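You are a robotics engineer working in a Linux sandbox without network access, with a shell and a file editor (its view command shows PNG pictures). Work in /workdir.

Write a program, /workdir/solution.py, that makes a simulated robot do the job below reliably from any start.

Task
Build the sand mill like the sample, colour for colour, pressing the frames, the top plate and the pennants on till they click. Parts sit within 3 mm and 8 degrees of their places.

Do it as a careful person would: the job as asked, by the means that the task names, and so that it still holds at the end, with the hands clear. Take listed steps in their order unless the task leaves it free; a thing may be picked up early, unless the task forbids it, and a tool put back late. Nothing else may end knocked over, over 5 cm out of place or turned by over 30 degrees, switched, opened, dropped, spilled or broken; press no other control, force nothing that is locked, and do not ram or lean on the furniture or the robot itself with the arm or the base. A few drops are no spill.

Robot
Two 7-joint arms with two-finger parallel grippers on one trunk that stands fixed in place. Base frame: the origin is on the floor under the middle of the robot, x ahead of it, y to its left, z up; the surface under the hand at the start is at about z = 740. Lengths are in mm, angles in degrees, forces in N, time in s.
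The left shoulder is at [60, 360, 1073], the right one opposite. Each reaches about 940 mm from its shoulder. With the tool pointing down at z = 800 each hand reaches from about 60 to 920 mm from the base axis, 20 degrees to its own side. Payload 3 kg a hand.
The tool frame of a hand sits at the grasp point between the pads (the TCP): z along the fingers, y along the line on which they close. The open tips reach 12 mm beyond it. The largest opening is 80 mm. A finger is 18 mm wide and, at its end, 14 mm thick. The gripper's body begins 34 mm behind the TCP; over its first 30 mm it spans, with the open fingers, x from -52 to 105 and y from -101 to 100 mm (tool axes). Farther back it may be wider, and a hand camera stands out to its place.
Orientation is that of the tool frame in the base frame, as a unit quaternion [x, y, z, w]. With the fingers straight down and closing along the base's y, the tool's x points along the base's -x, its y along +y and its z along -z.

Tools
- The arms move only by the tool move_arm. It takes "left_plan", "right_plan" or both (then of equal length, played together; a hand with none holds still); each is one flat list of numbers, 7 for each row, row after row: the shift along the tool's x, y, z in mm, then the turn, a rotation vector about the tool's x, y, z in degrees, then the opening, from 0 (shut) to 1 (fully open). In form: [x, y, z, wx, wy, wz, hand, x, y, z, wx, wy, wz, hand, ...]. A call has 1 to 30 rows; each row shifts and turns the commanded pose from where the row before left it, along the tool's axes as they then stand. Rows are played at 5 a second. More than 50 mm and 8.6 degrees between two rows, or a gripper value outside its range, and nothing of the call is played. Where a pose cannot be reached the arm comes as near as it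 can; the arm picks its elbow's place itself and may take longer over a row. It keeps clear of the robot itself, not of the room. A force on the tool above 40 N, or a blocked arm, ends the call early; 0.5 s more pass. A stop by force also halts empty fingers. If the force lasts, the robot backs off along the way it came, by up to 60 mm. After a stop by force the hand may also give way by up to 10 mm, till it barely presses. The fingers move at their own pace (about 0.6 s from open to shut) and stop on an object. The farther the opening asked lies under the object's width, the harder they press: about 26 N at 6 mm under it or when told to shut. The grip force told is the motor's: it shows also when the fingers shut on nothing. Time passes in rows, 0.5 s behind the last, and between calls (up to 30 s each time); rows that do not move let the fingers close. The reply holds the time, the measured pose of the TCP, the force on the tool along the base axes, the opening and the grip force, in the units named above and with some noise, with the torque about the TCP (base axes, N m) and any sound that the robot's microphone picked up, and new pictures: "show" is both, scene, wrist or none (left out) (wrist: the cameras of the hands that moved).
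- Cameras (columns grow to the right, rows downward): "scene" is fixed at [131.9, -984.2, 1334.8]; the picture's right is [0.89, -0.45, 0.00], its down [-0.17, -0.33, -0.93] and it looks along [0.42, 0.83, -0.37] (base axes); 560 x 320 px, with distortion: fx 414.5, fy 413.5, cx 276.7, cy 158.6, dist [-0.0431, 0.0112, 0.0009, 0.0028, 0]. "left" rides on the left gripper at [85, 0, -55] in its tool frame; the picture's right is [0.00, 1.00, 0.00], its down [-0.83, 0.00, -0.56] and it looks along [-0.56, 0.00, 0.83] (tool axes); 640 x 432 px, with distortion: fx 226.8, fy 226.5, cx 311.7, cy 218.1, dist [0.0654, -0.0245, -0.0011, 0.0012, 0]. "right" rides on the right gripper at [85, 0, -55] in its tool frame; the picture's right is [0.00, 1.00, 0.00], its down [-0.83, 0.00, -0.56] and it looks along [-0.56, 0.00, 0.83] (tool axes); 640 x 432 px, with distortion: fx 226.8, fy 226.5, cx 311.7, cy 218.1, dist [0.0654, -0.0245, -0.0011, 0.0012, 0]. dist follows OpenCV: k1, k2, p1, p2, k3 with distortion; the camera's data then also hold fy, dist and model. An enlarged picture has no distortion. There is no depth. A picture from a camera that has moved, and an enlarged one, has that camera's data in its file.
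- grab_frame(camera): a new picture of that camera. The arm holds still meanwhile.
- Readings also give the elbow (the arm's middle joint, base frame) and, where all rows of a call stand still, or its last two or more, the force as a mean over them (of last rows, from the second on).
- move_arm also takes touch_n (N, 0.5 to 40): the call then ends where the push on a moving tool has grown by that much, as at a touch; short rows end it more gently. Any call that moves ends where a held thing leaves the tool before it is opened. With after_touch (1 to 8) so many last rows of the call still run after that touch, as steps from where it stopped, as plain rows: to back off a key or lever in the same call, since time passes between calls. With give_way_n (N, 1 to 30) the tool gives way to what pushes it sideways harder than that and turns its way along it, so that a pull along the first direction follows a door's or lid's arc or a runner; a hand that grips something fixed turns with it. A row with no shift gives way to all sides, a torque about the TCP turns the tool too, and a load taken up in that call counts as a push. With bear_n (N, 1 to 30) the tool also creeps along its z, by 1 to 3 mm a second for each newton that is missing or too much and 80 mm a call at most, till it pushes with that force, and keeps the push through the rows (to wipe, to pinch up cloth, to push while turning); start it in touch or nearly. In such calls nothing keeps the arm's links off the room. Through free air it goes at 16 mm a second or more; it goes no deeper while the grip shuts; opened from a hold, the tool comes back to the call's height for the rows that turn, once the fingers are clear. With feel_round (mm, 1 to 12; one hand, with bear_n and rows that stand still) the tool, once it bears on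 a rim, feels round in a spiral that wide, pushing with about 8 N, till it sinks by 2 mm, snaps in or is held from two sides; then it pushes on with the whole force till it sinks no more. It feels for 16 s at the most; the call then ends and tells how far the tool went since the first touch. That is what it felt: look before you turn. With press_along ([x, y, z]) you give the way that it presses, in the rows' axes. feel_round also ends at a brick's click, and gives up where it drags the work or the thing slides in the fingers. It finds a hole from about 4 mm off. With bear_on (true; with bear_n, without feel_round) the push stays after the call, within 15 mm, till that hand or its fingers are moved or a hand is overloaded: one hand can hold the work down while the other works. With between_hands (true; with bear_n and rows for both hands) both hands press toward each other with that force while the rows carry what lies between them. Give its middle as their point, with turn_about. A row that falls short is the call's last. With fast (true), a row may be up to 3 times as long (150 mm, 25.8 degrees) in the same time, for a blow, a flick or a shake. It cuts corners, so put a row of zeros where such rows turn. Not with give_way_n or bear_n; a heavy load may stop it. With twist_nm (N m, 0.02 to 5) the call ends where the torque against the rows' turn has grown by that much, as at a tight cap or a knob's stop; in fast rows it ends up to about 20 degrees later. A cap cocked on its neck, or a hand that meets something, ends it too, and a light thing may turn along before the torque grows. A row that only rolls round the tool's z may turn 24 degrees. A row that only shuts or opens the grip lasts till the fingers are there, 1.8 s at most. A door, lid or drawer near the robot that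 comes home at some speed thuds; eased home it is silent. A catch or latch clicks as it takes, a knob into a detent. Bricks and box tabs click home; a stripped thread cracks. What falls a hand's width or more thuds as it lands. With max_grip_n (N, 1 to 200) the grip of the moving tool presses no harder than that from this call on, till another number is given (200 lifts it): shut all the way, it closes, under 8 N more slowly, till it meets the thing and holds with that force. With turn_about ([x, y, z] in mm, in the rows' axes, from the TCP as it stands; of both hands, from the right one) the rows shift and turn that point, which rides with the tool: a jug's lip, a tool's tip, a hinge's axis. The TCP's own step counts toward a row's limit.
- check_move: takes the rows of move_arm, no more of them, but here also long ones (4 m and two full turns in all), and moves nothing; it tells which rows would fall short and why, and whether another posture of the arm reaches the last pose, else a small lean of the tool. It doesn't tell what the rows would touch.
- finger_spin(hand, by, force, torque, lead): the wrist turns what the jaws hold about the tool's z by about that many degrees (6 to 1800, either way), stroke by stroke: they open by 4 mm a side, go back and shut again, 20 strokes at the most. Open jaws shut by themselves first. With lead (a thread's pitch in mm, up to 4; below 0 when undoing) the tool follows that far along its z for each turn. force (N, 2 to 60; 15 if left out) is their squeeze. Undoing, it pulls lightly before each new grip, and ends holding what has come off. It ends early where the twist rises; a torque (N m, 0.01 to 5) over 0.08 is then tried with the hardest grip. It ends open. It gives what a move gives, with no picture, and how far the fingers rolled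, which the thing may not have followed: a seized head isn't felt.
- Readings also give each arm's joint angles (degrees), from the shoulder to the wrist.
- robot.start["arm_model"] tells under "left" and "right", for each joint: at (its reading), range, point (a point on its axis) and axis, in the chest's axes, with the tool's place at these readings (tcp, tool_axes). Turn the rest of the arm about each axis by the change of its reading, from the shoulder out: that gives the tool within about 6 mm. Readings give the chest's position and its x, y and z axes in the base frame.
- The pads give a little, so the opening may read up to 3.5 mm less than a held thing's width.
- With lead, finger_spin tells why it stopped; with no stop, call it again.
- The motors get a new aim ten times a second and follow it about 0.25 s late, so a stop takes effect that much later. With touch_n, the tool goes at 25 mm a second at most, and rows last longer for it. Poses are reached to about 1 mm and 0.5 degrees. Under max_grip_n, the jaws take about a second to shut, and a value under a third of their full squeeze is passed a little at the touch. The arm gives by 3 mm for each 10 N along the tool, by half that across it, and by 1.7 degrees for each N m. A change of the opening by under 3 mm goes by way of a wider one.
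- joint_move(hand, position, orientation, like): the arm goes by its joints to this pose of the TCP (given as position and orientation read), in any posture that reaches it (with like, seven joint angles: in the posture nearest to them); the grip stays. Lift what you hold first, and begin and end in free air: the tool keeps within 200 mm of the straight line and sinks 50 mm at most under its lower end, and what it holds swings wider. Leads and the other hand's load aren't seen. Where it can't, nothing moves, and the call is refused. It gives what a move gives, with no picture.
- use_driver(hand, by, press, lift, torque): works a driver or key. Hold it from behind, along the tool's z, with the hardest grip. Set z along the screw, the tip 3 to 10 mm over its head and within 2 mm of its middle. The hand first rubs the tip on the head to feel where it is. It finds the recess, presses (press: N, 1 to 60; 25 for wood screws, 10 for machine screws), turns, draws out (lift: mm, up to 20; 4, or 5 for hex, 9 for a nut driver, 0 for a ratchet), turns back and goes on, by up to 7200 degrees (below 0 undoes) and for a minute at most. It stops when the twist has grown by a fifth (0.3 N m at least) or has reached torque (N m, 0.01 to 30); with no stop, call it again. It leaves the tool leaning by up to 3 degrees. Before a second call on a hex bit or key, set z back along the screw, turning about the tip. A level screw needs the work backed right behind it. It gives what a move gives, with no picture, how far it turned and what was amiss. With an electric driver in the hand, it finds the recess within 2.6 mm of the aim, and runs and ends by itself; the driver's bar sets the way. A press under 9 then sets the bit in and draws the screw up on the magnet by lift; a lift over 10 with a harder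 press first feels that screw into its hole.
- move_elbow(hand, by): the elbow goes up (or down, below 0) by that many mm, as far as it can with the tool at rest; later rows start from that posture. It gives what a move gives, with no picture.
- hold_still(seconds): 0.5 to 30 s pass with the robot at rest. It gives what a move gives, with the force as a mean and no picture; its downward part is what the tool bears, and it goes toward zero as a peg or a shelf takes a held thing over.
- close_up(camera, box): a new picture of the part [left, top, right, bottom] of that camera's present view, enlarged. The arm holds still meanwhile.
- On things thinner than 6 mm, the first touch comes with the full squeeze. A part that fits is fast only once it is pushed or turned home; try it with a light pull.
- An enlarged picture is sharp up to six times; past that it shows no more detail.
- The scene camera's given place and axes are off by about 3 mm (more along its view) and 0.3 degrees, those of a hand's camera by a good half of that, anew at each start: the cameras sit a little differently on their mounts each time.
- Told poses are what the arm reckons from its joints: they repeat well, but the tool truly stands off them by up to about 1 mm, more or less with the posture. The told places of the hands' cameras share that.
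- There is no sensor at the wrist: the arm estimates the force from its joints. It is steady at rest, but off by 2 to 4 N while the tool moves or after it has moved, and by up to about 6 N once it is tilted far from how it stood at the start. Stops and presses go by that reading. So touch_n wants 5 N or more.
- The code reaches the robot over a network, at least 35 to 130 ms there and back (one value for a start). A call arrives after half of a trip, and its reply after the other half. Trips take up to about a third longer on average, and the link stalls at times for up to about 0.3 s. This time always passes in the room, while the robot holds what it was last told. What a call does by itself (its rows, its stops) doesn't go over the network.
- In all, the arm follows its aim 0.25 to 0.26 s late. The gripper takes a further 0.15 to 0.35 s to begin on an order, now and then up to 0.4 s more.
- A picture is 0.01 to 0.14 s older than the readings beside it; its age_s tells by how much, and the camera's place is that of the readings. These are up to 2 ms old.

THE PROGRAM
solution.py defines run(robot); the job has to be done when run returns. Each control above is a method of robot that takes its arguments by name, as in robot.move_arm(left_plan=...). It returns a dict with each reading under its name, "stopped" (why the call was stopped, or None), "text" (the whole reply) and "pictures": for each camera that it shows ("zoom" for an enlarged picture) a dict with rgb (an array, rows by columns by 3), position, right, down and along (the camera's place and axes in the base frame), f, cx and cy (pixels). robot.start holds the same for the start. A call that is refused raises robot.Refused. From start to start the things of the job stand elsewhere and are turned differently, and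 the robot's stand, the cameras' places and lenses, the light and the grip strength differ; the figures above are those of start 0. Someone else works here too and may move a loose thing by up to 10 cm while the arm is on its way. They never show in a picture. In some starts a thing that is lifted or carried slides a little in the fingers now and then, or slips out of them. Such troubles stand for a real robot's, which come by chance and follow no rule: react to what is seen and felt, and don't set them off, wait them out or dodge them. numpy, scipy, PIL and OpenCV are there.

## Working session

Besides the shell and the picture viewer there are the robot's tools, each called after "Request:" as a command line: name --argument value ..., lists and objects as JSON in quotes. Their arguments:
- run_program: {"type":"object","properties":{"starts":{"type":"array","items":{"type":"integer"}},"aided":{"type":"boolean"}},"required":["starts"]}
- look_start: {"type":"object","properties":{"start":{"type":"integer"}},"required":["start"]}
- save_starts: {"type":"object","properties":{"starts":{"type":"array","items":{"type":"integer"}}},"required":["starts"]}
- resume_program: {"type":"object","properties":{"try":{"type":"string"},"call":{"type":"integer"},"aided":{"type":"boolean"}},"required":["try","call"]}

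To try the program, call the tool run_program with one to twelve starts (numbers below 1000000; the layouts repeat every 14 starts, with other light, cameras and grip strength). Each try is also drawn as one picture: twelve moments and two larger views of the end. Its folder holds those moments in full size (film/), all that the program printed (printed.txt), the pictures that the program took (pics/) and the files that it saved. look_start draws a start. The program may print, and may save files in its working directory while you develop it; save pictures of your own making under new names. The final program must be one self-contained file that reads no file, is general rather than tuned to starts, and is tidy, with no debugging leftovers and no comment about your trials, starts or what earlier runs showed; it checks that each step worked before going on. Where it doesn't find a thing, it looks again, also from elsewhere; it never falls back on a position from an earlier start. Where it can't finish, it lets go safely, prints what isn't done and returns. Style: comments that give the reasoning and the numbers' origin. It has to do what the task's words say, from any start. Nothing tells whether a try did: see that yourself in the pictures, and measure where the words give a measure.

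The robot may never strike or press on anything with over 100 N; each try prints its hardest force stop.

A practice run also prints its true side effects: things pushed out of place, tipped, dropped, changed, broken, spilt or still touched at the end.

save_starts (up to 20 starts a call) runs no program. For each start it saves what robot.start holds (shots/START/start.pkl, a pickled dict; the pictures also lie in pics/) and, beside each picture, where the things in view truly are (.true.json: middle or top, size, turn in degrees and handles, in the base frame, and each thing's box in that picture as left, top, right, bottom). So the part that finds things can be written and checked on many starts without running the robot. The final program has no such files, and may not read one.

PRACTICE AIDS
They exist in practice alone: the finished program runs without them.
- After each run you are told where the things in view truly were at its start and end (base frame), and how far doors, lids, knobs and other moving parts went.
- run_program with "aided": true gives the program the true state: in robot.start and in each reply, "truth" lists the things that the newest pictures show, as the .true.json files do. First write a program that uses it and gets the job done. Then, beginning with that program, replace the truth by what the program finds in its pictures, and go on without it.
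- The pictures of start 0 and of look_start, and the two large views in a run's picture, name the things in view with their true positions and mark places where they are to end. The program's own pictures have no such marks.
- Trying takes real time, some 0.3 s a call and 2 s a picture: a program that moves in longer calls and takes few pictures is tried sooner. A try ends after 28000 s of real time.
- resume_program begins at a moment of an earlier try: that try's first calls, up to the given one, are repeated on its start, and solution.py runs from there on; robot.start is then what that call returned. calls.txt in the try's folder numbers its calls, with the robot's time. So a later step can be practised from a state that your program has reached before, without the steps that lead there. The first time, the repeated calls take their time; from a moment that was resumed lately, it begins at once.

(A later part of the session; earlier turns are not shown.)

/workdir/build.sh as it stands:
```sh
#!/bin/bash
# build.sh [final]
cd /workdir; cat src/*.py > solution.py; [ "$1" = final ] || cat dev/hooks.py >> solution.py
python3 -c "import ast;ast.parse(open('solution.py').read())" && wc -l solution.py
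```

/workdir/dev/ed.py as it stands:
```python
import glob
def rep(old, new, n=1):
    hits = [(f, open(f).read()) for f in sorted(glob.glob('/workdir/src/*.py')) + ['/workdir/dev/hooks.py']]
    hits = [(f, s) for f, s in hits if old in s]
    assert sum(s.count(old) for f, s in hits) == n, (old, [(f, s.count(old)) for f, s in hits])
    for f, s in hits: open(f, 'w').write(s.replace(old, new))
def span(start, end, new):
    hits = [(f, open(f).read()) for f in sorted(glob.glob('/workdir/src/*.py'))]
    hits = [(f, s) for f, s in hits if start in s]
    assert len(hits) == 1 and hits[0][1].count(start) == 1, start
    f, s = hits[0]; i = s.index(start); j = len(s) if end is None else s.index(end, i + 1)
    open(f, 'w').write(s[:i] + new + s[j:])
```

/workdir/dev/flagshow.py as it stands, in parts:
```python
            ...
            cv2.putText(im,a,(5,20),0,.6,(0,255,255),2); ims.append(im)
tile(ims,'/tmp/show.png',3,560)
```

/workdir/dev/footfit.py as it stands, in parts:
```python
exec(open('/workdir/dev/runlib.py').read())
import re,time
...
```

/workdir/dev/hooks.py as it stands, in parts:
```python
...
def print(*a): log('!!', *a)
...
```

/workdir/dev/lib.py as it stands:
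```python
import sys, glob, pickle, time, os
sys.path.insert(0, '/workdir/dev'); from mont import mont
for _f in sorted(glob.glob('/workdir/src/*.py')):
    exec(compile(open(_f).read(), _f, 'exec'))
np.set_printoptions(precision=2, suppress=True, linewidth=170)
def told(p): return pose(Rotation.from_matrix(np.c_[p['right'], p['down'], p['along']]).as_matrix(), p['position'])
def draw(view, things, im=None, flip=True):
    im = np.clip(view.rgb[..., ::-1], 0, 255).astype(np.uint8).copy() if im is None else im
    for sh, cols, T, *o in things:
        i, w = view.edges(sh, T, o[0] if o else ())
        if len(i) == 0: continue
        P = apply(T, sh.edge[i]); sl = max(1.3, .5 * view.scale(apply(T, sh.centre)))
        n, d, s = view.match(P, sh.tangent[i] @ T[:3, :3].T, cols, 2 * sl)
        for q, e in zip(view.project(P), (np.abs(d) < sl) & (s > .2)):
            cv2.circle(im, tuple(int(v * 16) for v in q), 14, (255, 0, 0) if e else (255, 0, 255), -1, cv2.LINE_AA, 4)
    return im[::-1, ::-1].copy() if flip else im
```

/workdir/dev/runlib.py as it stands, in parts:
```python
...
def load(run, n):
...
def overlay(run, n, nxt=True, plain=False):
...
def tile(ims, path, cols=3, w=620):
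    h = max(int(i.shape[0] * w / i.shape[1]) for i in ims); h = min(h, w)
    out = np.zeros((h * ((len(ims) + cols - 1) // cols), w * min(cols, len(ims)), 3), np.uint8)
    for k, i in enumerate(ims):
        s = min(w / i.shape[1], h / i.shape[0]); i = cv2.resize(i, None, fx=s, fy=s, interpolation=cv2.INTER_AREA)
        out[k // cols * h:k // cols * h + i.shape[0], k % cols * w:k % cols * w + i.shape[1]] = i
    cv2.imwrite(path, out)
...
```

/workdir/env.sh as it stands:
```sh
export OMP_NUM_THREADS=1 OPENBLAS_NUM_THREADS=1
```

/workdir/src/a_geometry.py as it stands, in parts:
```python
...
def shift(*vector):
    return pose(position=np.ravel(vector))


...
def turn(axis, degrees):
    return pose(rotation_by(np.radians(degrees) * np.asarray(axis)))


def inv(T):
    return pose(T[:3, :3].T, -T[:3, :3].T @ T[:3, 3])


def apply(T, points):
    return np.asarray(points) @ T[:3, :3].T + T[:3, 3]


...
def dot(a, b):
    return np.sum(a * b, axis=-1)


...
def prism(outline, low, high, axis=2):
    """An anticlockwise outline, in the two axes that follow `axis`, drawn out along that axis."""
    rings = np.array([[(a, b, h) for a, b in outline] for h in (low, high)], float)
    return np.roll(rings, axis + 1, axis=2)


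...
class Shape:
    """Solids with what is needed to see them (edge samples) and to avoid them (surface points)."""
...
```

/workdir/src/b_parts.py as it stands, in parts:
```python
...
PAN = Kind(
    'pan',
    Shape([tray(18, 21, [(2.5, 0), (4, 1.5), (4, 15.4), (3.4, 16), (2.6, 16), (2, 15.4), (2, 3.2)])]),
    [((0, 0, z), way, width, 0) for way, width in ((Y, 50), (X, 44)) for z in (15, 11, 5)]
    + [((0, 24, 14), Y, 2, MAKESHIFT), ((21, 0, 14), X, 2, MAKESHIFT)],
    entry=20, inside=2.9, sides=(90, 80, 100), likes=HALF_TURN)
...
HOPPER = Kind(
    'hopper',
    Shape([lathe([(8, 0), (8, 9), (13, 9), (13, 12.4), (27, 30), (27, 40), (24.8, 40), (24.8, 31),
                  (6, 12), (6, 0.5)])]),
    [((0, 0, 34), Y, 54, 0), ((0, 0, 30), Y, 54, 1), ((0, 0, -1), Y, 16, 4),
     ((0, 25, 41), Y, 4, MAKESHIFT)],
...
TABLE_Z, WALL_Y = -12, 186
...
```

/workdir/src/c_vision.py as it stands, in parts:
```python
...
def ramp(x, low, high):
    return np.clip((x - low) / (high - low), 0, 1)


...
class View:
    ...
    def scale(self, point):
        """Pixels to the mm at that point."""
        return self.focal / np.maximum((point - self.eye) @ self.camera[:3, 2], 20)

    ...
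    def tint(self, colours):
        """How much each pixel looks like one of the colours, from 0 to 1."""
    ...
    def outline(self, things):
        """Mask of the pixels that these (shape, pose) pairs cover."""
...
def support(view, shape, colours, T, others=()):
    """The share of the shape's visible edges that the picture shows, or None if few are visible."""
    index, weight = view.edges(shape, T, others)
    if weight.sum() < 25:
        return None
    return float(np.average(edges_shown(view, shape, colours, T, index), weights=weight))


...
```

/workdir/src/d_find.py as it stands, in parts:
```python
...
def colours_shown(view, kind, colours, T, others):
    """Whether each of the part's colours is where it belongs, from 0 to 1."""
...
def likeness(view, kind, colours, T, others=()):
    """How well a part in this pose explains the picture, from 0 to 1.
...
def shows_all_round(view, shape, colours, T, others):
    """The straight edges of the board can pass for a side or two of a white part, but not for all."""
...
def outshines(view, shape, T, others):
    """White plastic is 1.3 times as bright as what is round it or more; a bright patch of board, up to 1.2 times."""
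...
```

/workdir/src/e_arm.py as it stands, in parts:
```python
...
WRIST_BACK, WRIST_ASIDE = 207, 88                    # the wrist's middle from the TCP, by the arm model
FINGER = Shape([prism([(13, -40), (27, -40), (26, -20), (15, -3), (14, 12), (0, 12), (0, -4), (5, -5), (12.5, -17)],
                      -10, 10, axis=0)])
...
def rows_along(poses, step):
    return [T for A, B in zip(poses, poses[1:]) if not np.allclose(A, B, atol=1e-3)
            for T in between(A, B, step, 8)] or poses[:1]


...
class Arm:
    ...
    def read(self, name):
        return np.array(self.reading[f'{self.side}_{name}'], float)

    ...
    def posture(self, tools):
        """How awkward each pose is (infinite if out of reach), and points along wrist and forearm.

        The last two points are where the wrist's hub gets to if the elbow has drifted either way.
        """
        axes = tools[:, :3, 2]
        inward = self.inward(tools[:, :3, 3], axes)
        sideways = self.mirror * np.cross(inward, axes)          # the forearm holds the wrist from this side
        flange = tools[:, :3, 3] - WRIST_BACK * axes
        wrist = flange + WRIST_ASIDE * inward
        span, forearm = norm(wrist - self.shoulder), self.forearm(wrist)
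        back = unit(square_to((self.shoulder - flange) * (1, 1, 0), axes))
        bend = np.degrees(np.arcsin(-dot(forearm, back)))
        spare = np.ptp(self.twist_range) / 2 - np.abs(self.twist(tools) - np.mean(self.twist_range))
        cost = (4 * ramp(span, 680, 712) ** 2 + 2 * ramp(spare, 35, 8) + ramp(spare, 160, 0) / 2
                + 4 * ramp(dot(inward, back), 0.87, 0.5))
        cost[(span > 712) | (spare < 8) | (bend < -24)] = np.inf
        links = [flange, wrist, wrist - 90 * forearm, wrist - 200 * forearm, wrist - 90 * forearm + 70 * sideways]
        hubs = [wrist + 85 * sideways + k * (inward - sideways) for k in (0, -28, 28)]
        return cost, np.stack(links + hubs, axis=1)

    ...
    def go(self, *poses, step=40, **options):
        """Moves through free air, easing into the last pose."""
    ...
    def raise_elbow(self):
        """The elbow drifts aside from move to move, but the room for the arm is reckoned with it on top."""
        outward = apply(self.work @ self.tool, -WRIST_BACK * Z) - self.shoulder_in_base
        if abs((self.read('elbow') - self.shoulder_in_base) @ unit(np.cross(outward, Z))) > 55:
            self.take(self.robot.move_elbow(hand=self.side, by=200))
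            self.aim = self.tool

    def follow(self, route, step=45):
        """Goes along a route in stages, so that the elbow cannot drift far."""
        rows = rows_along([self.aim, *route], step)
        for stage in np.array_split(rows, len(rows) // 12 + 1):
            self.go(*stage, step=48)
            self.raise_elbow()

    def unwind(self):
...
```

```bash
cd /workdir && . ./env.sh && python3 - <<'EOF'
exec(open('dev/ed.py').read())
rep("""        \"\"\"Goes along a route in stages, so that the elbow cannot drift far.\"\"\"
        rows = rows_along([self.aim, *route], step)
        for stage in np.array_split(rows, len(rows) // 12 + 1):
            self.go(*stage, step=48)
            self.raise_elbow()
""", """        \"\"\"Goes along a route in stages, so short that the elbow cannot drift to the wall in one.

        It drifts by up to 15 mm a row, or 45 mm with the wrist nearly straight.
        \"\"\"
        rows = rows_along([self.aim, *route], step)
        while rows:
            room = WALL_Y - ELBOW_REACH - apply(inv(self.work), self.read('elbow'))[1]
            count = int(np.clip(room / np.interp(self.read('joint angles')[5], (20, 60), (45, 15)), 1, 12))
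            self.go(*rows[:count], step=48)
            self.raise_elbow()
            rows = rows[count:]
""")
rep("""FINGER = Shape([prism(""", """ELBOW_REACH = 125                                    # how far the elbow's housing stands out to the side
FINGER = Shape([prism(""")
rep("""                + 4 * ramp(dot(inward, back), 0.87, 0.5))""", """                + 4 * ramp(dot(inward, back), 0.87, 0.5) + 4 * ramp(bend, 15, -24))""")
EOF
./build.sh; cat src/c_vision.py src/d_find.py
```

```text
2453 solution.py


# ----------------------------------------------------------------------------------------------
# Seeing
# ----------------------------------------------------------------------------------------------

# Hue, its spread and the least saturation of the toy's plastics.  The table's wood lies between
# orange and yellow, but is duller than both.  A flag's flat face often glares, which dulls its red.
PLASTICS = dict(red=(1, 12, 0.45), orange=(22, 9, 0.55), yellow=(46, 11, 0.58), green=(131, 20, 0.3),
                teal=(172, 14, 0.3), blue=(218, 16, 0.3), purple=(272, 22, 0.3), pink=(336, 13, 0.3),
                flag=(357, 20, 0.2))

# How far a fit may stray from its guess: along x, y, z, then round them.
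FREE = (20, 20, 20, 30, 30, 30)


def ramp(x, low, high):
    return np.clip((x - low) / (high - low), 0, 1)


def sample(image, pixels):
    pixels = np.asarray(pixels, np.float32)
    return cv2.remap(image, pixels[..., 0], pixels[..., 1], cv2.INTER_LINEAR)


def smooth(image, sigma):
    small = cv2.resize(image, None, fx=0.25, fy=0.25, interpolation=cv2.INTER_AREA)
    return cv2.resize(cv2.GaussianBlur(small, (0, 0), sigma / 4), image.shape[1::-1])


class View:
    """A picture without distortion, with the pose of its camera."""

    def __init__(self, picture, camera, gains=1.0, hand=()):
        self.camera, self.eye = camera, camera[:3, 3]
        self.hand = list(hand)                       # (shape, pose) of the fingers in the picture
        self.focal, self.middle = picture['f'], np.array([picture['cx'], picture['cy']])
        self.rgb = cv2.GaussianBlur((picture['rgb'] * gains).astype(np.float32), (0, 0), 0.9)
        self.size = np.array(self.rgb.shape[1::-1])
        even = np.sqrt(self.rgb + 8)                 # the root evens out grain in light and shade
        self.slopes = [cv2.Sobel(even, -1, 1, 0), cv2.Sobel(even, -1, 0, 1)]
        self.grain = max(0.25, float(np.median(norm(self.slopes[0][::4, ::4]))))
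        self.tints = {}

    def project(self, points):
        c = (points - self.eye) @ self.camera[:3, :3]
        return c[..., :2] / np.maximum(c[..., 2:], 5) * self.focal + self.middle

    def ray(self, pixel):
        return unit(self.camera[:3, :3] @ np.r_[(pixel - self.middle) / self.focal, 1])

    def on_level(self, pixel, z):
        ray = self.ray(pixel)
        return self.eye + ray * (z - self.eye[2]) / min(ray[2], -0.05)

    def scale(self, point):
        """Pixels to the mm at that point."""
        return self.focal / np.maximum((point - self.eye) @ self.camera[:3, 2], 20)

    def inside(self, pixels, border=3):
        return ((pixels > border) & (pixels < self.size - 1 - border)).all(axis=-1)

    def tint(self, colours):
        """How much each pixel looks like one of the colours, from 0 to 1."""
        if colours not in self.tints:
            hue, saturation, value = cv2.split(cv2.cvtColor(self.rgb / 255, cv2.COLOR_RGB2HSV))
            maps = []
            for colour in colours:
                if colour == 'white':
                    maps.append(ramp(saturation, 0.32, 0.2) * ramp(value, 0.12, 0.2))
                elif colour == 'black':
                    maps.append(ramp(value, 0.5, 0.3))
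                else:
                    middle, spread, least = PLASTICS[colour]
                    maps.append(ramp(np.abs(wrap(hue - middle)), spread + 2, spread - 2)
                                * ramp(saturation, least - 0.06, least + 0.06))
            self.tints[colours] = np.max(maps, axis=0).astype(np.float32)
        return self.tints[colours]

    def strength(self, slope):
        """Edge strength from 0 to 1; it saturates so that faint white edges count, too."""
        slope = np.maximum(slope - self.grain, 0)
        return slope / (slope + 2 * self.grain)

    def in_sight(self, points, others):
        """Which points are in the picture and not behind the fingers, the other things or the board."""
        seen = self.inside(self.project(points))
        rays = unit(points - self.eye)
        board = [(BOARDS, shift(0, 0, -2.5))] * bool(np.any(points[:, 2] < -2.5))
        for shape, T in self.hand + list(others) + board:
            offset = apply(T, shape.centre) - self.eye
            near = seen & (offset @ offset - (rays @ offset) ** 2 < shape.radius ** 2)
            if near.any():
                back = inv(T)
                seen[near] = ~hidden(apply(back, points[near]), apply(back, self.eye),
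                                     shape.triangles, slack=2.0)
        return seen

    def outline(self, things):
        """Mask of the pixels that these (shape, pose) pairs cover."""
        mask = np.zeros(self.rgb.shape[:2], np.uint8)
        for shape, T in things:
            corners = np.clip(self.project(apply(T, shape.triangles)), -5000, 5000)
            for triangle in np.round(corners * 4).astype(np.int32):
                cv2.fillConvexPoly(mask, triangle, 1, shift=2)
        return mask

    def edges(self, shape, T, others=()):
        """The shape's edge samples that can be seen, and their weights: creases are often faint."""
        index, contour = shape.edges_seen(apply(inv(T), self.eye))
        seen = self.in_sight(apply(T, shape.edge[index]), others)
        return index[seen], (shape.length[index] * np.where(contour, 1, 0.5))[seen]

    def match(self, points, tangents, colours, reach):
        """Looks up to `reach` pixels across each model edge for the picture's edge.

        Gives the direction of the search, the offset found (pixels) and the edge's strength.
        """
        pixels = self.project(points)
        along = unit(self.project(points + 0.1 * tangents) - pixels).astype(np.float32)
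        across = along[:, ::-1] * np.float32([1, -1])
        steps = np.arange(-int(reach) - 1, int(reach) + 2)
        line = pixels[:, None] + steps[:, None] * across[:, None]
        dx, dy = (sample(s, line) for s in self.slopes)
        slope, askew = (norm(dx * d[:, :1, None] + dy * d[:, 1:, None]) for d in (across, along))
        before, peak, after = slope[:, :-2], slope[:, 1:-1], slope[:, 2:]
        beside = across[:, None] * max(2.5, 1.5 * self.scale(points[0]))   # rims shine; look past them
        tint = np.max([sample(self.tint(colours), line[:, 1:-1] + k * beside) for k in (-1, 0, 1)], 0)
        strength = (self.strength(peak - askew[:, 1:-1]) * (peak >= before) * (peak > after)
                    * (0.2 + 0.8 * tint))
        best = np.arange(len(points)), np.argmax(strength * np.exp(-(steps[1:-1] / reach) ** 2), 1)
        bend = np.minimum((before - 2 * peak + after)[best], -1e-6)
        return across, steps[1:-1][best[1]] + (before - after)[best] / bend / 2, strength[best]


def fit(view, shape, colours, guess, others=(), freedom=FREE, reaches=(5, 4, 3, 2, 1.2, 0.8, 0.6)):
    """Moves the shape till its edges lie on those of the picture, looking ever less far (mm)."""
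    T, strayed = guess, np.zeros(6)
    prior = np.diag(1 / np.square(np.r_[freedom[:3], np.radians(freedom[3:])]))
    for count, reach in enumerate(reaches):
        if count % 2 == 0:
            index, weight = view.edges(shape, T, others)
        if len(index) < 5:
            break
        points, centre = apply(T, shape.edge[index]), apply(T, shape.centre)
        scale = view.scale(centre)
        reach = max(reach, 2.5 / scale)
        across, offset, strength = view.match(points, shape.tangent[index] @ T[:3, :3].T, colours,
                                              reach * scale)
        moved = view.project(points + 0.01 * np.eye(3)[:, None]) - view.project(points)
        by_shift = np.einsum('kij,ij->ik', moved, across) / 0.01 / scale
        J, offset, step = np.c_[by_shift, np.cross(points - centre, by_shift)], offset / scale, np.zeros(6)
        for _ in range(5):
            # An edge is good to about 0.15 mm over each 10 mm of its length: a weight of 4 to the mm.
            w = 4 * weight * strength / (1 + (3 * (offset - J @ step) / reach) ** 2) ** 2
            step = np.linalg.solve(J.T @ (J * w[:, None]) + prior, J.T @ (w * offset) - prior @ strayed)
        strayed += step
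        T = shift(step[:3]) @ about(centre, pose(rotation_by(step[3:]))) @ T
    return T


def edges_shown(view, shape, colours, T, index):
    """How clearly the picture shows each of these edge samples, from 0 to 1."""
    slack = max(1.3, 0.5 * view.scale(apply(T, shape.centre)))
    _, offset, strength = view.match(apply(T, shape.edge[index]), shape.tangent[index] @ T[:3, :3].T,
                                     colours, 2 * slack)
    return ramp(strength, 0.1, 0.45) * np.exp(-(offset / slack) ** 4)


def support(view, shape, colours, T, others=()):
    """The share of the shape's visible edges that the picture shows, or None if few are visible."""
    index, weight = view.edges(shape, T, others)
    if weight.sum() < 25:
        return None
    return float(np.average(edges_shown(view, shape, colours, T, index), weights=weight))


def direction_maps(view, colours, low, cell, cells):
    """Coarse maps of where the picture has an edge in each of eight directions, then of the colour.

    The maps begin at the pixel `low` and have `cells` cells a side, each `cell` pixels wide.
    """
    fine = min(3, int(np.ceil(cell)))
    steps = (np.arange(cells * fine) - (fine - 1) / 2) * cell / fine
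    grid = low + np.stack(np.meshgrid(steps, steps), axis=-1)
    dx, dy = (sample(s, grid) for s in view.slopes)
    tint = sample(view.tint(colours), grid)
    xx, yy, xy = (dx * dx).sum(2), (dy * dy).sum(2), (dx * dy).sum(2)
    spread = np.ones((2 * fine + 1,) * 2, np.uint8)
    strength = view.strength(np.sqrt(xx + yy) - view.grain) * cv2.dilate(tint, spread)
    direction = np.arctan2(2 * xy, xx - yy) / 2
    maps = [cv2.dilate(strength * np.cos(direction - k * np.pi / 8) ** 8, spread) for k in range(8)]
    maps = np.array([cv2.GaussianBlur(cv2.resize(m, (cells, cells), interpolation=cv2.INTER_AREA),
                                      (0, 0), 0.7) for m in maps + [tint]])
    maps[:8] -= 0.5 * maps[:8].mean(axis=0)          # clutter has edges in every direction
    return maps


def sweep(view, shape, colours, near, rotations, reach):
    """Slides the shape, in each rotation, up to `reach` mm round a point; the best poses first."""
    scale = view.scale(near)
    cell = scale * max(1.2, shape.radius / 26)
    window = 2 * int(reach * scale / cell) + 1
    cells = window + int(3.2 * shape.radius * scale / cell)
    low = view.project(near) - cell * (cells // 2)
    windows = np.lib.stride_tricks.sliding_window_view(
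        direction_maps(view, colours, low, cell, cells), (window, window), axis=(1, 2))

    def corner(pixels):
        column, row = np.clip(np.round((pixels - low) / cell) - window // 2, 0, cells - window).T
        return row.astype(int), column.astype(int)

    found = []
    for rotation in rotations:
        T = pose(rotation, near - rotation @ shape.centre)
        index, weight = shape.sketch(apply(inv(T), view.eye))
        points = apply(T, shape.edge[index])
        pixels = view.project(points)
        along = view.project(points + shape.tangent[index] @ rotation.T) - pixels
        direction = np.round(np.arctan2(along[:, 0], -along[:, 1]) * 8 / np.pi).astype(int) % 8
        weight = weight * np.minimum(1, norm(along) / scale)
        score = np.tensordot(weight, windows[(direction, *corner(pixels))], 1) / weight.sum() ** 0.75
        body = view.project(apply(T, shape.points[::len(shape.points) // 30]))
        score *= windows[(8, *corner(body))].mean(axis=0)
        best = np.unravel_index(score.argmax(), score.shape)
        found.append((score[best], T, (np.array(best[::-1]) - window // 2) * cell))
    found.sort(key=lambda entry: -entry[0])
    ray, pixel = unit(near - view.eye), view.project(near)
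    return [about(view.eye, swing(ray, view.ray(pixel + moved))) @ T
            for score, T, moved in found[:20] if score > max(0.4, 0.7 * found[0][0])]


# ----------------------------------------------------------------------------------------------
# Finding the parts
# ----------------------------------------------------------------------------------------------

RESTING = (20, 20, 0.7, 15, 15, 30)                  # freedoms of a thing that lies on the floor,
STANDING = (20, 20, 0.3, 0.05, 0.05, 30)             # that stands flat on it
ROLLING = (20, 20, 0.3, 0.5, 0.5, 30)                # and of a wheel with its axle level
UNMOVED = (0.25, 0.25, 0.25, 0.3, 0.3, 3)            # of a thing that is thought to be where it was
UPRIGHT = [(0,), (15, 30)]                           # tilts to look for, in groups
TOPPLED = [(45, 60, 75, 90, 105), (120, 135, 150, 165, 180)]
SURE, LIKELY = 0.6, 0.4      # likeness: a part in its true pose gets 0.6 to 0.9, another part under 0.3


def first(pair):
    return pair[0]


def attitudes(kind, tilts):
    """Rotations, some 15 degrees apart, of a part whose z axis is tilted by these angles."""
    if kind is WHEEL:                                # it rolls, so there the axle's slope counts
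        return [(turn(Z, yaw) @ turn(Y, tilt) @ turn(X, roll))[:3, :3] for tilt in tilts if tilt <= 90
                for yaw in range(0, 360 if tilt else 180, 12) for roll in (0, 20, 40)]
    spins = [0] if kind.axis is not None else range(0, 360 // len(kind.likes),
                                                     24 if kind is PENNANT else 10)
    rotations = []
    for tilt in tilts:
        for way in np.linspace(0, 360, max(1, round(30 * np.sin(np.radians(tilt)))), endpoint=False):
            lean = turn(turn(Z, way)[:3, 0], tilt)
            rotations += [(lean @ turn(Z, spin))[:3, :3] for spin in spins]
    return rotations


def alike(kind, T, reference):
    """Of the poses in which the part looks the same as in T, the one nearest to the reference."""
    options = [T @ L for L in kind.likes]
    if kind.axis is not None:
        axis = reference[:3, :3] @ kind.axis
        options = [pose((swing(axis, P[:3, :3] @ kind.axis) @ reference)[:3, :3], T[:3, 3])
                   for P in options]
    return min(options, key=lambda P: norm(turn_between(reference, P)))


def close_to(kind, A, B, distance, degrees):
    apart = norm(apply(A, kind.shape.centre) - apply(B, kind.shape.centre))
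    return apart < distance and norm(turn_between(alike(kind, A, B), B)) < degrees


def gap_below(kind, T):
    """How far the part is above the board or the table (below zero: sunk into them)."""
    points = apply(T, kind.shape.points)
    return float((points[:, 2] - floor_z(points, -2)).min())


def lean_of(kind, T):
    return abs(90 - angle(T[:3, 0], Z)) if kind is WHEEL else angle(T[:3, 2], Z)


def levelled(kind, T):
    """The part turned upright about its middle; a wheel, till its axle is level."""
    axis, level = (T[:3, 0], unit(T[:3, 0] * (1, 1, 0))) if kind is WHEEL else (T[:3, 2], Z)
    return about(apply(T, kind.shape.centre), swing(axis, level)) @ T


def landed(kind, T, eye):
    """The part slid along the line of sight till it rests on the floor."""
    ray = unit(apply(T, kind.shape.centre) - eye)
    low, high = -90, 90
    for _ in range(10):
        middle = (low + high) / 2
        low, high = (middle, high) if gap_below(kind, shift(middle * ray) @ T) > 0 else (low, middle)
    return shift(low * ray) @ T


def colours_shown(view, kind, colours, T, others):
    """Whether each of the part's colours is where it belongs, from 0 to 1."""
    points, score = apply(T, kind.shape.points), 1.0
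    seen = view.in_sight(points, [*others, (kind.shape, T)] if kind is PENNANT else others)
    for k, colour in enumerate(colours):
        pixels = view.project(points[seen & (kind.paint == k)])
        if len(pixels):
            tint = cv2.dilate(view.tint(('flag' if k else colour,)), np.ones((3, 3), np.uint8))
            score *= ramp(sample(tint, pixels[None]).mean(), 0.1, 0.4 if k else 0.75)
        else:
            score *= 0.3
    return score


def likeness(view, kind, colours, T, others=()):
    """How well a part in this pose explains the picture, from 0 to 1.

    Its edges and its colours must be there, and there should be no other strong edges within its
    outline, nor more of its colour right outside.
    """
    shape = kind.shape
    score = support(view, shape, colours, T, others)
    if not score:
        return 0.0
    score *= colours_shown(view, kind, colours, T, others)
    centre = apply(T, shape.centre)
    rim = np.ones((2 * int(max(2, view.scale(centre))) + 1,) * 2, np.uint8)
    offsets = [(thing, apply(thing[1], thing[0].centre) - view.eye) for thing in list(others)]
    nearby = [(thing, offset) for thing, offset in offsets
              if norm(np.cross(unit(centre - view.eye), offset)) < thing[0].radius + shape.radius]
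    in_front = [thing for thing, offset in nearby if norm(offset) < norm(centre - view.eye)]
    mask = view.outline([(shape, T)])
    within = mask > cv2.dilate(view.outline(view.hand + in_front), rim)
    known = mask | view.outline(view.hand + [thing for thing, _ in nearby])
    around = cv2.dilate(mask, rim, iterations=3) > cv2.dilate(known, rim)
    if 'white' not in colours and around.any():
        score *= 1 - min(1, 2 * view.tint(colours)[around].mean())
    drawn = np.zeros_like(mask)
    index = shape.edges_seen(apply(inv(T), view.eye))[0]
    half = shape.tangent[index] * shape.length[index, None] / 2
    lines = view.project(apply(T, np.stack([shape.edge[index] - half, shape.edge[index] + half], 1)))
    cv2.polylines(drawn, np.round(lines).astype(np.int32), False, 1, len(rim) + 1)
    strong = view.strength(np.hypot(*(norm(s[within]) for s in view.slopes))) ** 4
    stray = strong[drawn[within] == 0].sum() / (strong.sum() + 0.03 * within.sum() + 1)
    return float(score * (1 - 0.7 * stray))


def shows_all_round(view, shape, colours, T, others):
    """The straight edges of the board can pass for a side or two of a white part, but not for all."""
    index, weight = view.edges(shape, T, others)
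    if weight.sum() < 0.6 * view.edges(shape, T)[1].sum():
        return False
    shown, pixels = edges_shown(view, shape, colours, T, index), view.project(apply(T, shape.edge[index]))
    thirds = [np.argsort(side * pixels @ way[:2])[:len(index) // 3] for way in all_round(45) for side in SIDES]
    return all(np.average(shown[k], weights=weight[k]) > 0.45 for k in thirds)


def outshines(view, shape, T, others):
    """White plastic is 1.3 times as bright as what is round it or more; a bright patch of board, up to 1.2 times."""
    rim = np.ones((2 * int(2 * view.scale(apply(T, shape.centre))) + 1,) * 2, np.uint8)
    mask, grey = view.outline([(shape, T)]), view.rgb.min(axis=2)
    within = mask > view.outline(view.hand)
    around = cv2.dilate(mask, rim, iterations=5) > cv2.dilate(mask | view.outline(view.hand + others), rim)
    return within.any() and around.any() and np.percentile(grey[within], 75) > 1.24 * np.percentile(grey[around], 75)


def best_fits(view, shape, colours, guesses, others, *bounds):
    fits = [fit(view, shape, colours, T, others, *bounds) for T in guesses]
    return sorted(fits, key=lambda T: -(support(view, shape, colours, T, others) or 0))


def flag_shown(view, T, others):
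    """Evidence for a pennant's flag in this pose: the mm of its outline that show, less those that do not."""
    eye = apply(inv(T), view.eye)
    index, contour = FLAG.edges_seen(eye)
    index = index[contour & (FLAG.edge[index, 0] > 5)]
    index = index[view.in_sight(apply(T, FLAG.edge[index]), [*others, (BESIDE_MAST, T)])]
    if not len(index):
        return 0.0
    outward = unit(np.cross(FLAG.tangent[index], eye - FLAG.edge[index]))
    outward *= np.sign(dot(outward, (FLAG.face_a + FLAG.face_b)[index]))[:, None]
    within, without = sample(view.tint(('flag',)),
                             [view.project(apply(T, FLAG.edge[index] + 0.6 * side * outward)) for side in SIDES])
    return (2 * edges_shown(view, FLAG, ('white', 'flag'), T, index) - 1 + within - without).sum()


def with_flag(view, T, guess, others):
    """A pennant's pose, turned about its mast as in the guess unless the picture clearly shows another turn."""
    T = pose((swing(guess[:3, 2], T[:3, 2]) @ guess)[:3, :3], T[:3, 3])
    return max(((flag_shown(view, T @ turn(Z, spin), others) - 2 * min(abs(spin), 6), T @ turn(Z, spin))
                for spin in np.linspace(-42, 42, 57)), key=first)[1]


def refine(view, kind, colours, guess, others, *bounds):
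    """Fits a part.  A pennant's turn shows in its small flag alone, so that gets a search of its own."""
    T = fit(view, kind.shape, colours, guess, others, *bounds)
    return with_flag(view, T, guess, others) if kind is PENNANT else T


def fit_seated(view, kind, colours, T, others):
    """Fits a part in its seat, where its height is known.  A pennant may have turned, a wheel rolled and slid."""
    if kind is PENNANT:
        return refine(view, kind, colours, T, others, (1, 1, 0.3, 0.5, 0.5, 10))
    guesses = [T @ shift(x * X) @ turn(X, roll) for x in (0, -2, 2) for roll in (0, 15, 30, 45)]
    return best_fits(view, kind.shape, colours, guesses if kind is WHEEL else [T], others, (5, 5, 0.7, 5, 5, 5))[0]


def settle(view, kind, colours, T, others):
    """Refines a loose part's pose.  One picture tells little of distance and tilt, so poses in
    which it rests on the floor, or even stands flat, are tried as well and are favoured."""
    fine = (2, 1.2, 0.8, 0.6, 0.6)
    resting = refine(view, kind, colours, landed(kind, T, view.eye), others, RESTING, fine)
    options = [(-0.06, refine(view, kind, colours, T, others, FREE, fine)), (0, resting)]
    if lean_of(kind, resting) < 15:
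        flat = landed(kind, levelled(kind, resting), view.eye)
        options.append((0.04, refine(view, kind, colours, flat, others,
                                     ROLLING if kind is WHEEL else STANDING, (3, *fine))))
    return max(((likeness(view, kind, colours, P, others) + favour
                 + 0.03 * min(0, gap_below(kind, P) + 4), P) for favour, P in options), key=first)


def recognise(view, kind, colours, near, others, tilts, reach):
    """The likeness and the best pose of such a part near this point."""
    best = (0.0, None)
    for group in tilts:
        guesses = sweep(view, kind.shape, colours, near, attitudes(kind, group), reach)
        tried = []
        for T in best_fits(view, kind.shape, colours, guesses[:3 + 2 * len(group)], ()):
            if len(tried) < 2 and not any(close_to(kind, T, U, 4, 10) for U in tried):
                tried.append(T)
                best = max(best, settle(view, kind, colours, T, others), key=first)
    return best


def spots(view, colour, others):
    """Points where the picture shows a colour that no known thing accounts for; the plainest first."""
    scale = view.scale(view.on_level(view.size / 2, 0))
    cue = view.tint((colour,)).copy()
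    if colour == 'white':                            # white plastic is only a little brighter than the board
        grey = view.rgb.min(axis=2)
        board = view.outline([(BOARDS, pose())]) > 0
        plain = np.float32(board & (cue > 0.5))
        for _ in range(3):
            usual = smooth(grey * plain, 30 * scale) / (smooth(plain, 30 * scale) + 1e-6)
            plain *= np.abs(grey - usual) < 0.12 * usual
        cue[board] *= ramp(grey / (usual + 1), 1.08, 1.2)[board]
        cue *= view.outline([(TABLE_TOP, pose())])
    rim = np.ones((2 * int(2.5 * scale) + 1,) * 2, np.uint8)
    cue[cv2.dilate(view.outline(view.hand + list(others)), rim) > 0] = 0
    cue = smooth(cue, 13 * scale)[::4, ::4]
    rows, columns = np.nonzero((cue == cv2.dilate(cue, np.ones((7, 7)))) & (cue > 0.01))
    order = np.argsort(-cue[rows, columns])
    return [view.on_level(4.0 * np.array([columns[k], rows[k]]), 15) for k in order]


def on_table(point):
    return (point[:2] > TABLE[0] - 20).all() and point[1] < TABLE[1, 1] + 50
```

```bash
cd /workdir && . ./env.sh && grep -v "held d\|base \|lower\|press\|check\|heard" runs/039_start114/log.txt | cut -c1-170 | head -90
```

```text
[0s c10 p10] foot [714.2 -19.8  -1. ] y-89.8 t0.0 mounts [0.3 1.  0.2] [-1.3  0.2  1.4]
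[14s c17 p13] foot [-0.6  0.6 -0.1] y0.1 t0.0 mounts [0.3 1.  0.2] [-1.3  0.2  1.4]
[16s c19 p14]   identify [-50. 102.  15.] 35 -> red frame 0.78 [-20.1  96.6  -0.7] y-0.3 t0.0 err[-1.5 -0.8 -0.7] 1.8s
[16s c20 p15]   identify [-20.  97.  28.] 12 -> red frame 0.83 [-20.7  96.8  -0.3] y-0.2 t0.0 err[-2.1 -0.6 -0.3] 0.8s
[16s c20 p15]   identify [-140.    3.   15.] 35 -> orange wheel 0.73 [-128.1    1.5   17.8] y-0.4 t1.1 err[-0.9 -1.6 -0.2] 0.6s
[16s c21 p16]   identify [-128.    1.   18.] 12 -> orange wheel 0.80 [-128.9    1.8   18.1] y179.7 t58.4 err[-1.7 -1.3  0.1] 0.6s
[16s c21 p16]   identify [136. -39.  15.] 35 -> green sieve 0.62 [136.5 -34.   -0.1] y9.6 t0.0 err[-1.1 -0.4  0.4] 1.3s
[16s c22 p17]   identify [136. -34.   8.] 12 -> green sieve 0.77 [135.9 -33.9   0.4] y-0.2 t0.0 err[-1.7 -0.3  0.9] 0.5s
[16s c22 p17]   identify [-131.  133.   15.] 35 -> blue frame 0.76 [-127.8  128.4   -0.6] y120.1 t0.0 err[-1.4 -1.7 -0.6] 0.5s
[16s c23 p18]   identify [-128.  128.   28.] 12 -> blue frame 0.77 [-128.6  128.3    0. ] y120.3 t0.0 err[-2.2 -1.8  0. ] 0.9s
[16s c23 p18]   identify [ 123. -149.   15.] 35 -> purple pail 0.62 [ 120.9 -149.9  -11.9] y19.3 t0.0 err[-0.9 -0.4  0.1] 0.3s
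[16s c24 p19]   identify [ 121. -150.    2.] 12 -> purple pail 0.65 [ 120.5 -149.6  -11.8] y-1.3 t0.0 err[-1.3 -0.1  0.2] 0.3s
[16s c24 p19]   identify [-109.  -90.   15.] 35 -> white top plate 0.93 [-85.6 -85.3  -0.6] y-0.1 t0.0 err[-0.9 -1.2 -0.6] 2.2s
[16s c25 p20]   identify [-86. -85.   8.] 12 -> white top plate 0.93 [-86.1 -85.4  -0. ] y-0.1 t0.0 err[-1.3 -1.2 -0. ] 0.6s
[16s c25 p20]   identify [  19. -133.   15.] 35 -> white pan 0.75 [  22.5 -117.7   -0. ] y127.5 t0.0 err[-0.5 -0.9 -0. ] 1.5s
[16s c26 p21]   identify [  23. -118.    8.] 12 -> white pan 0.76 [  21.9 -117.6   -0. ] y127.5 t0.0 err[-1.2 -0.7 -0. ] 0.7s
[16s c26 p21]   identify [ 64. 115.  15.] 35 -> red pennant 0.73 [ 61.1 110.4  -0. ] y75.2 t0.0 err[-1.7 -1.9  0.1] 2.0s
[16s c27 p22]   identify [ 63. 117.  30.] 12 -> red pennant 0.70 [ 60.2 111.    0. ] y73.8 t0.0 err[-2.4 -1.3  0.2] 1.4s
[16s c27 p22]   identify [-132. -172.   15.] 35 -> white pan 0.87 [-135.  -171.5   18.1] y-178.7 t96.5 err[-158.   -62.5    9.2] 8.6s
[16s c28 p23]   identify [-135. -179.   17.] 12 -> white pan 0.64 [-138.3 -187.6   17.8] y168.8 t83.4 err[-161.3  -62.8   10.7] 1.6s
[16s c28 p23]   identify [-85.  34.  15.] 35 -> red pennant 0.54 [-56.2  48.5   4.9] y-86.9 t48.3 err[-119.7  -52.4    0.1] 7.8s
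[16s c29 p24]   identify [-55.  66.  30.] 12 -> red pennant 0.46 [-65.4  76.7   7.1] y-141.2 t62.5 err[-111.3  -59.4   -5.2] 5.2s
[58s c31 p25] sample blue yellow red pink green orange
[58s c32 p26]   identify [241. -84.  15.] 35 -> red pennant 0.79 [226.5 -96.8   0.1] y0.1 t0.0 err[-1.8 -0.6  0.2] 1.3s
[58s c33 p27]   identify [233. -97.  30.] 12 -> red pennant 0.85 [226.4 -96.6   0.2] y-0.1 t0.0 err[-1.9 -0.4  0.3] 1.6s
[58s c33 p27]   identify [247.  -6.  15.] 35 -> yellow hopper 0.39 [230.6 -26.1  -0.1] y-11.8 t0.0 err[-2.   0.1 -1.1] 3.1s
[58s c34 p28]   identify [231. -26.  20.] 12 -> yellow hopper 0.40 [230.6 -26.    0.1] y-11.2 t0.0 err[-2.   0.2 -0.9] 2.9s
[58s c34 p28]   identify [ 93. 100.  15.] 35 -> white pan 0.61 [100.2  87.7  16.8] y1.1 t44.9 err[ 77.2 210.2  14.4] 3.3s
[58s c35 p29]   identify [100.  93.  22.] 12 -> white pan 0.43 [ 98.9 100.4  27.1] y3.3 t135.0 err[ 75.8 211.7  13.4] 2.0s
[58s c35 p29]   identify [277. 148.  15.] 35 -> white pan 0.54 [243.8 137.6  60.2] y-93.4 t118.5 err[216.  259.6  48.3] 3.9s
[58s c36 p30]   identify [239. 143.  56.] 12 -> white pan 0.35 [239.2 120.9  61.5] y90.1 t85.9 err[216.4 245.7  54.1] 2.6s
[58s c36 p30]   identify [ 228. -161.   15.] 35 -> white pan 0.84 [ 255.6 -171.5   20.3] y-172.1 t95.1 err[232.6 -62.7  11.6] 3.8s
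[58s c37 p31]   identify [ 256. -180.   20.] 12 -> white pan 0.67 [ 254.8 -187.2   13.7] y23.1 t84.9 err[231.8 -62.4   6.4] 1.7s
[89s c39 p32]   identify [-232.    2.   15.] 35 -> yellow wheel 0.75 [-228.6    2.2   18.3] y-0.1 t1.1 err[-1.4 -1.5  0.3] 1.0s
[89s c40 p33]   identify [-229.    2.   18.] 12 -> yellow wheel 0.70 [-228.1    3.    18.2] y179.7 t1.0 err[-0.9 -0.7  0.2] 0.6s
[89s c40 p33]   identify [-256.   62.   15.] 35 -> green frame 0.78 [-241.4   75.8   -1.4] y59.5 t0.0 err[-1.6 -1.  -1.4] 0.7s
[89s c41 p34]   identify [-241.   76.   28.] 12 -> green frame 0.84 [-240.9   76.3   -0.5] y59.4 t0.0 err[-1.2 -0.5 -0.5] 0.8s
[89s c41 p34]   identify [-205.  -81.   15.] 35 -> pink wheel 0.67 [-205.9  -80.6   18.4] y-0.1 t1.2 err[-1.2 -1.2  0.4] 0.5s
[89s c42 p35]   identify [-206.  -81.   18.] 12 -> pink wheel 0.72 [-205.4  -79.8   18.3] y179.8 t1.7 err[-0.7 -0.4  0.3] 0.6s
[89s c42 p35]   identify [-279. -169.   15.] 35 -> white pan 0.74 [-302.2 -161.6   61.9] y-8.4 t135.1 err[-319.6  -44.5   48.2] 3.1s
[89s c43 p36]   identify [-297. -161.   56.] 12 -> white pan 0.53 [-285.8 -158.6   58. ] y84.5 t89.7 err[-316.8  -41.    50. ] 1.5s
[89s c43 p36]   identify [-204. -170.   15.] 35 -> white pan 0.88 [-189.7 -170.1   18.9] y-172.1 t94.4 err[-212.8  -61.2   10.3] 2.7s
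[89s c44 p37]   identify [-190. -178.   18.] 12 -> white pan 0.71 [-188.7 -190.2   71.8] y40.9 t84.8 err[-211.7  -65.4   64.5] 1.7s
[89s c44 p37]   identify [-97.  33.  15.] 35 -> white pan 0.54 [-63.8  35.   19.8] y110.4 t50.2 err[-86.8 158.1  16.9] 3.0s
[89s c45 p38]   identify [-64.  41.  25.] 12 -> white pan 0.48 [-58.7  38.9  16.5] y87.0 t50.3 err[-81.7 161.9  13.6] 1.5s
[89s c45 p38]   identify [-287.  -98.   15.] 35 -> white pan 0.55 [-319.1 -102.6   19. ] y84.8 t141.4 err[-337.2   15.3    4.7] 2.7s
[89s c46 p39]   identify [-314. -102.   13.] 12 -> white pan 0.49 [-301.5 -103.8   18.7] y85.0 t97.3 err[-332.4   14.     9.6] 1.5s
[89s c46 p39]   identify [-292.   42.   15.] 35 -> white pan 0.60 [-308.6    8.3   14.1] y178.5 t108.3 err[-324.   125.1    3.6] 2.6s
[89s c47 p40]   identify [-301.    8.   12.] 12 -> white pan 0.60 [-306.1    3.7   21. ] y120.5 t108.2 err[-321.6  120.5   10.5] 1.5s
[119s c49 p41]   identify [-21.   0.  40.] 35 -> white pan 0.34 [-34.6  57.2  31. ] y-94.1 t143.8 err[-57.6 169.4  16.6] 3.1s
[119s c50 p42]   identify [-35.  53.  25.] 12 -> white pan 0.38 [-30.6  36.   46.7] y-87.8 t143.8 err[-53.7 148.1  32.2] 1.7s
[135s c56 p44]   measure blue frame [-124.5  129.9    0.2] y119.9 t0.0 moved[4.2 1.6 0.2] s0.78 err[ 1.9 -0.2  0.2]
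[135s c57 p45]   measure red frame [-16.5  96.6   0.1] y-0.6 t0.0 moved[ 4.2 -0.2  0.4] s0.82 err[ 2.1 -0.8  0.1]
[135s c58 p46]   measure red pennant [ 65.6 111.1   0.1] y73.8 t0.0 moved[5.3 0.1 0.1] s0.74 err[ 3.  -1.2  0.3]
[135s c58 p46]   identify [  15. -131.   15.] 35 -> white pan 0.65 [  17.8 -116.6    4.1] y39.4 t5.1 err[-5.  -0.4  4. ] 0.6s
[135s c59 p47]   identify [  18. -117.   12.] 12 -> white pan 0.60 [  24.9 -118.4    0.3] y126.8 t0.0 err[ 1.8 -1.5  0.3] 0.6s
[135s c59 p47]   identify [-135. -156.   15.] 35 -> white pan 0.54 [-114.  -152.5   53.3] y102.0 t23.2 err[-138.9  -38.2   52.7] 3.0s
[135s c60 p48]   identify [-116. -155.   61.] 12 -> white pan 0.60 [-122.9 -155.1   78.1] y-162.5 t117.3 err[-146.   -31.2   66.5] 2.0s
[135s c60 p48]   identify [ 87. 106.  15.] 35 -> white pan 0.45 [81.8 76.5 15.6] y111.9 t34.0 err[ 63.1 194.1  14.3] 3.1s
[135s c61 p49]   identify [86. 77. 22.] 12 -> white pan 0.32 [82.9 76.9 15.7] y136.9 t31.2 err[ 63.9 194.3  14.5] 1.7s
[135s c61 p49]   identify [-97.  48.  15.] 35 -> white pan 0.42 [-71.6  35.1  82.2] y-119.4 t120.4 err[-94.2 145.   70.2] 3.6s
[135s c62 p50]   identify [-71.  28.  78.] 12 -> white pan 0.40 [-82.4  32.2  91.4] y-97.7 t119.4 err[-105.4  142.1   79.5] 2.1s
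[156s c64 p51]   identify [  22. -136.   15.] 35 -> white pan 0.65 [  26.6 -112.6    5.7] y127.6 t23.9 err[4.1 1.  5. ] 0.6s
[156s c65 p52]   identify [  27. -116.   13.] 12 -> white pan 0.62 [  23.7 -117.4   -0.1] y127.3 t0.0 err[ 0.7 -0.5 -0.1] 0.7s
[160s c67 p53]   identify [-21.   0.  40.] 35 -> None 0.00 None  0.6s
[168s c73 p56]   measure purple pail [ 122.3 -149.4  -11.9] y-2.5 t0.0 moved[ 1.8  0.2 -0. ] s0.75 err[0.5 0.1 0.1]
[181s c82 p59]   measure purple pail [ 121.1 -150.5  -11.9] y2.8 t0.0 moved[-1.2 -1.1 -0. ] s0.61 err[-0.7 -1.   0.1]
[181s c83 p60]   measure red pennant [227.3 -97.1   0.1] y-0.1 t0.0 moved[ 0.9 -0.5 -0.1] s0.85 err[-1.  -0.9  0.3]
[181s c83 p60]   identify [247.  -1.  15.] 35 -> yellow hopper 0.37 [231.9   6.7  44.5] y5.3 t168.1 err[-0.9 28.7  3.9] 1.5s
[181s c84 p61]   identify [232.   3.  25.] 12 -> yellow hopper 0.28 [231.7  11.3  19. ] y2.5 t76.6 err[-1.  18.1  2.6] 1.6s
[181s c84 p61]   identify [219.  -1.  15.] 35 -> yellow hopper 0.37 [231.9   6.7  44.4] y-84.4 t168.1 err[-0.9 28.7  3.9] 1.3s
[181s c85 p62]   identify [232.   3.  25.] 12 -> yellow hopper 0.31 [231.8  11.5  18.7] y0.7 t76.5 err[-1.  18.2  2.4] 1.1s
[192s c89 p64]   measure blue frame [-128.1  128.6   -0.6] y120.2 t0.0 moved[-3.6 -1.3 -0.8] s0.69 err[-1.7 -1.5 -0.6]
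[196s c94 p67]   measure white pan [  21.1 -117.9   -0.1] y127.5 t0.0 moved[-2.6 -0.5  0. ] s0.68 err[-1.9 -1.  -0.1]
[196s c95 p68]   measure red frame [-21.3  96.9  -0.2] y-0.3 t0.0 moved[-4.8  0.3 -0.4] s0.79 err[-2.7 -0.5 -0.2]
[196s c96 p69]   identify [ 67. 118.  30.] 15 -> red pennant 0.70 [ 59.5 110.7   0.1] y74.1 t0.0 err[-3.1 -1.5  0.3] 2.0s
[196s c96 p69]   measure red pennant [ 59.5 110.7   0.1] y74.1 t0.0 moved[-6.1 -0.3 -0. ] s0.66 err[-3.1 -1.5  0.3]
[202s c98 p70]   identify [248.  -7.  15.] 35 -> yellow hopper 0.41 [230.5 -19.2  45.5] y-89.6 t169.1 err[ 0.1 10.1  4.8] 1.1s
[202s c99 p71]   identify [233. -16.  26.] 12 -> yellow hopper 0.48 [231.2 -26.    0.1] y0.1 t0.0 err[-1.4  0.2 -0.9] 1.5s
[202s c100 p71] MOVE white pan seat right cost 0.3 w50 s0 [  21. -118.   18.] yaw128 pitch-0 roll-0 -> [-21.   0.  23.] yaw180 pitch-0 roll0
[211s c103 p72]   measure white pan [  22.  -117.3   -0.4] y127.4 t0.0 moved[ 0.9  0.5 -0.3] s0.70 err[-1.  -0.5 -0.4]
[241s c135 p76] MOVE purple pail seat right cost 0.0 w32 s0 [ 121. -150.   14.] yaw165 pitch0 roll0 -> [44.  0. 31.] yaw165 pitch-0 roll-0
[245s c137 p77]   measure purple pail [ 121.  -149.6  -11.7] y8.4 t0.0 moved[-0.1  0.9  0.2] s0.64 err[-0.8 -0.1  0.3]
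[270s c163 p81] MOVE red frame ASIDE right cost 8.1 w70 s0 [-21.  96.  46.] yaw90 pitch20 roll0 -> [ 17. -81.  46.] yaw90 pitch20 roll0
[290s c166 p82]   measure red frame [-19.8  96.8  -0.6] y-0.2 t0.0 moved[ 1.6 -0.1 -0.4] s0.77 err[-1.1 -0.6 -0.6]
[307s c179 p85]   measure red frame [ 17.6 -79.6  -0.4] y-0.5 t0.0 moved[ 0.6  0.1 -0.9] s0.80 err[-1.7 -0.8 -0.4]
[320s c183 p85] MOVE blue frame seat left cost 6.8 w48 s0 [-113.  103.   46.] yaw120 pitch20 roll0 -> [-51.   0.  70.] yaw-0 pitch20 roll0
[326s c186 p86]   measure blue frame [-125.7  129.9   -0.4] y119.9 t0.0 moved[2.4 1.3 0.2] s0.76 err[ 0.7 -0.2 -0.4]
[367s c224 p90] MOVE yellow wheel seat left cost 0.4 w76 s0 [-228.    3.   22.] yaw90 pitch-0 roll-0 -> [-19.   0.  57.] yaw90 pitch-0 roll-0
[371s c226 p91]   measure yellow wheel [-226.7    3.4   18.1] y179.6 t2.1 moved[ 1.5  0.3 -0.1] s0.79 err[ 0.5 -0.3  0.1]
```

```bash
cd /workdir && . ./env.sh && cat > /tmp/t6.py <<'EOF'
exec(open('/workdir/dev/runlib.py').read())
ims = []
for n, col in ((21, 'white'), (28, 'yellow'), (71, 'yellow')):
    v, d = load('039_start114', n)
    ims.append(overlay('039_start114', n, plain=True))
    print(d['gains'])
for n, col in ((21, 'white'), (28, 'yellow'), (71, 'yellow')):
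    v, d = load('039_start114', n)
    ims.append(np.repeat((v.tint((col,)) * 255).astype(np.uint8)[..., None], 3, 2))
tile(ims, '/tmp/show.png', 3, 500)
v, d = load('039_start114', 28)
T = shift(230.6, -26, 0.1); o = d['things']()
print(support(v, HOPPER.shape, ('yellow',), T, o), colours_shown(v, HOPPER, ('yellow',), T, o), likeness(v, HOPPER, ('yellow',), T, o))
m = v.outline([(HOPPER.shape, T)]) > 0
hsv = cv2.cvtColor(v.rgb / 255, cv2.COLOR_RGB2HSV)[m]
np.set_printoptions(precision=2); print(np.percentile(hsv, [5, 25, 50, 75, 95], axis=0))
v, d = load('039_start114', 21)
T = shift(21.9, -117.6, 0) @ turn(Z, 127.5); o = d['things'](); shape = PAN.shape
print(shows_all_round(v, shape, ('white',), T, o), outshines(v, shape, T, o))
rim = np.ones((2 * int(2 * v.scale(apply(T, shape.centre))) + 1,) * 2, np.uint8)
mask, grey = v.outline([(shape, T)]), v.rgb.min(axis=2)
within = mask > v.outline(v.hand); around = cv2.dilate(mask, rim, iterations=5) > cv2.dilate(mask | v.outline(v.hand + o), rim)
print(np.percentile(grey[within], 75), np.percentile(grey[around], 75))
EOF
python3 /tmp/t6.py
```

```text
[0.96 1.   1.05]
[0.96 1.   1.05]
[0.96 1.   1.05]
0.5863109936172282 0.8184502 0.3402950648966604
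[[43.92  0.42  0.74]
 [46.21  0.59  0.88]
 [47.25  0.82  0.95]
 [56.56  0.94  0.96]
 [64.07  1.    0.99]]
True False
243.68256 218.43103
```

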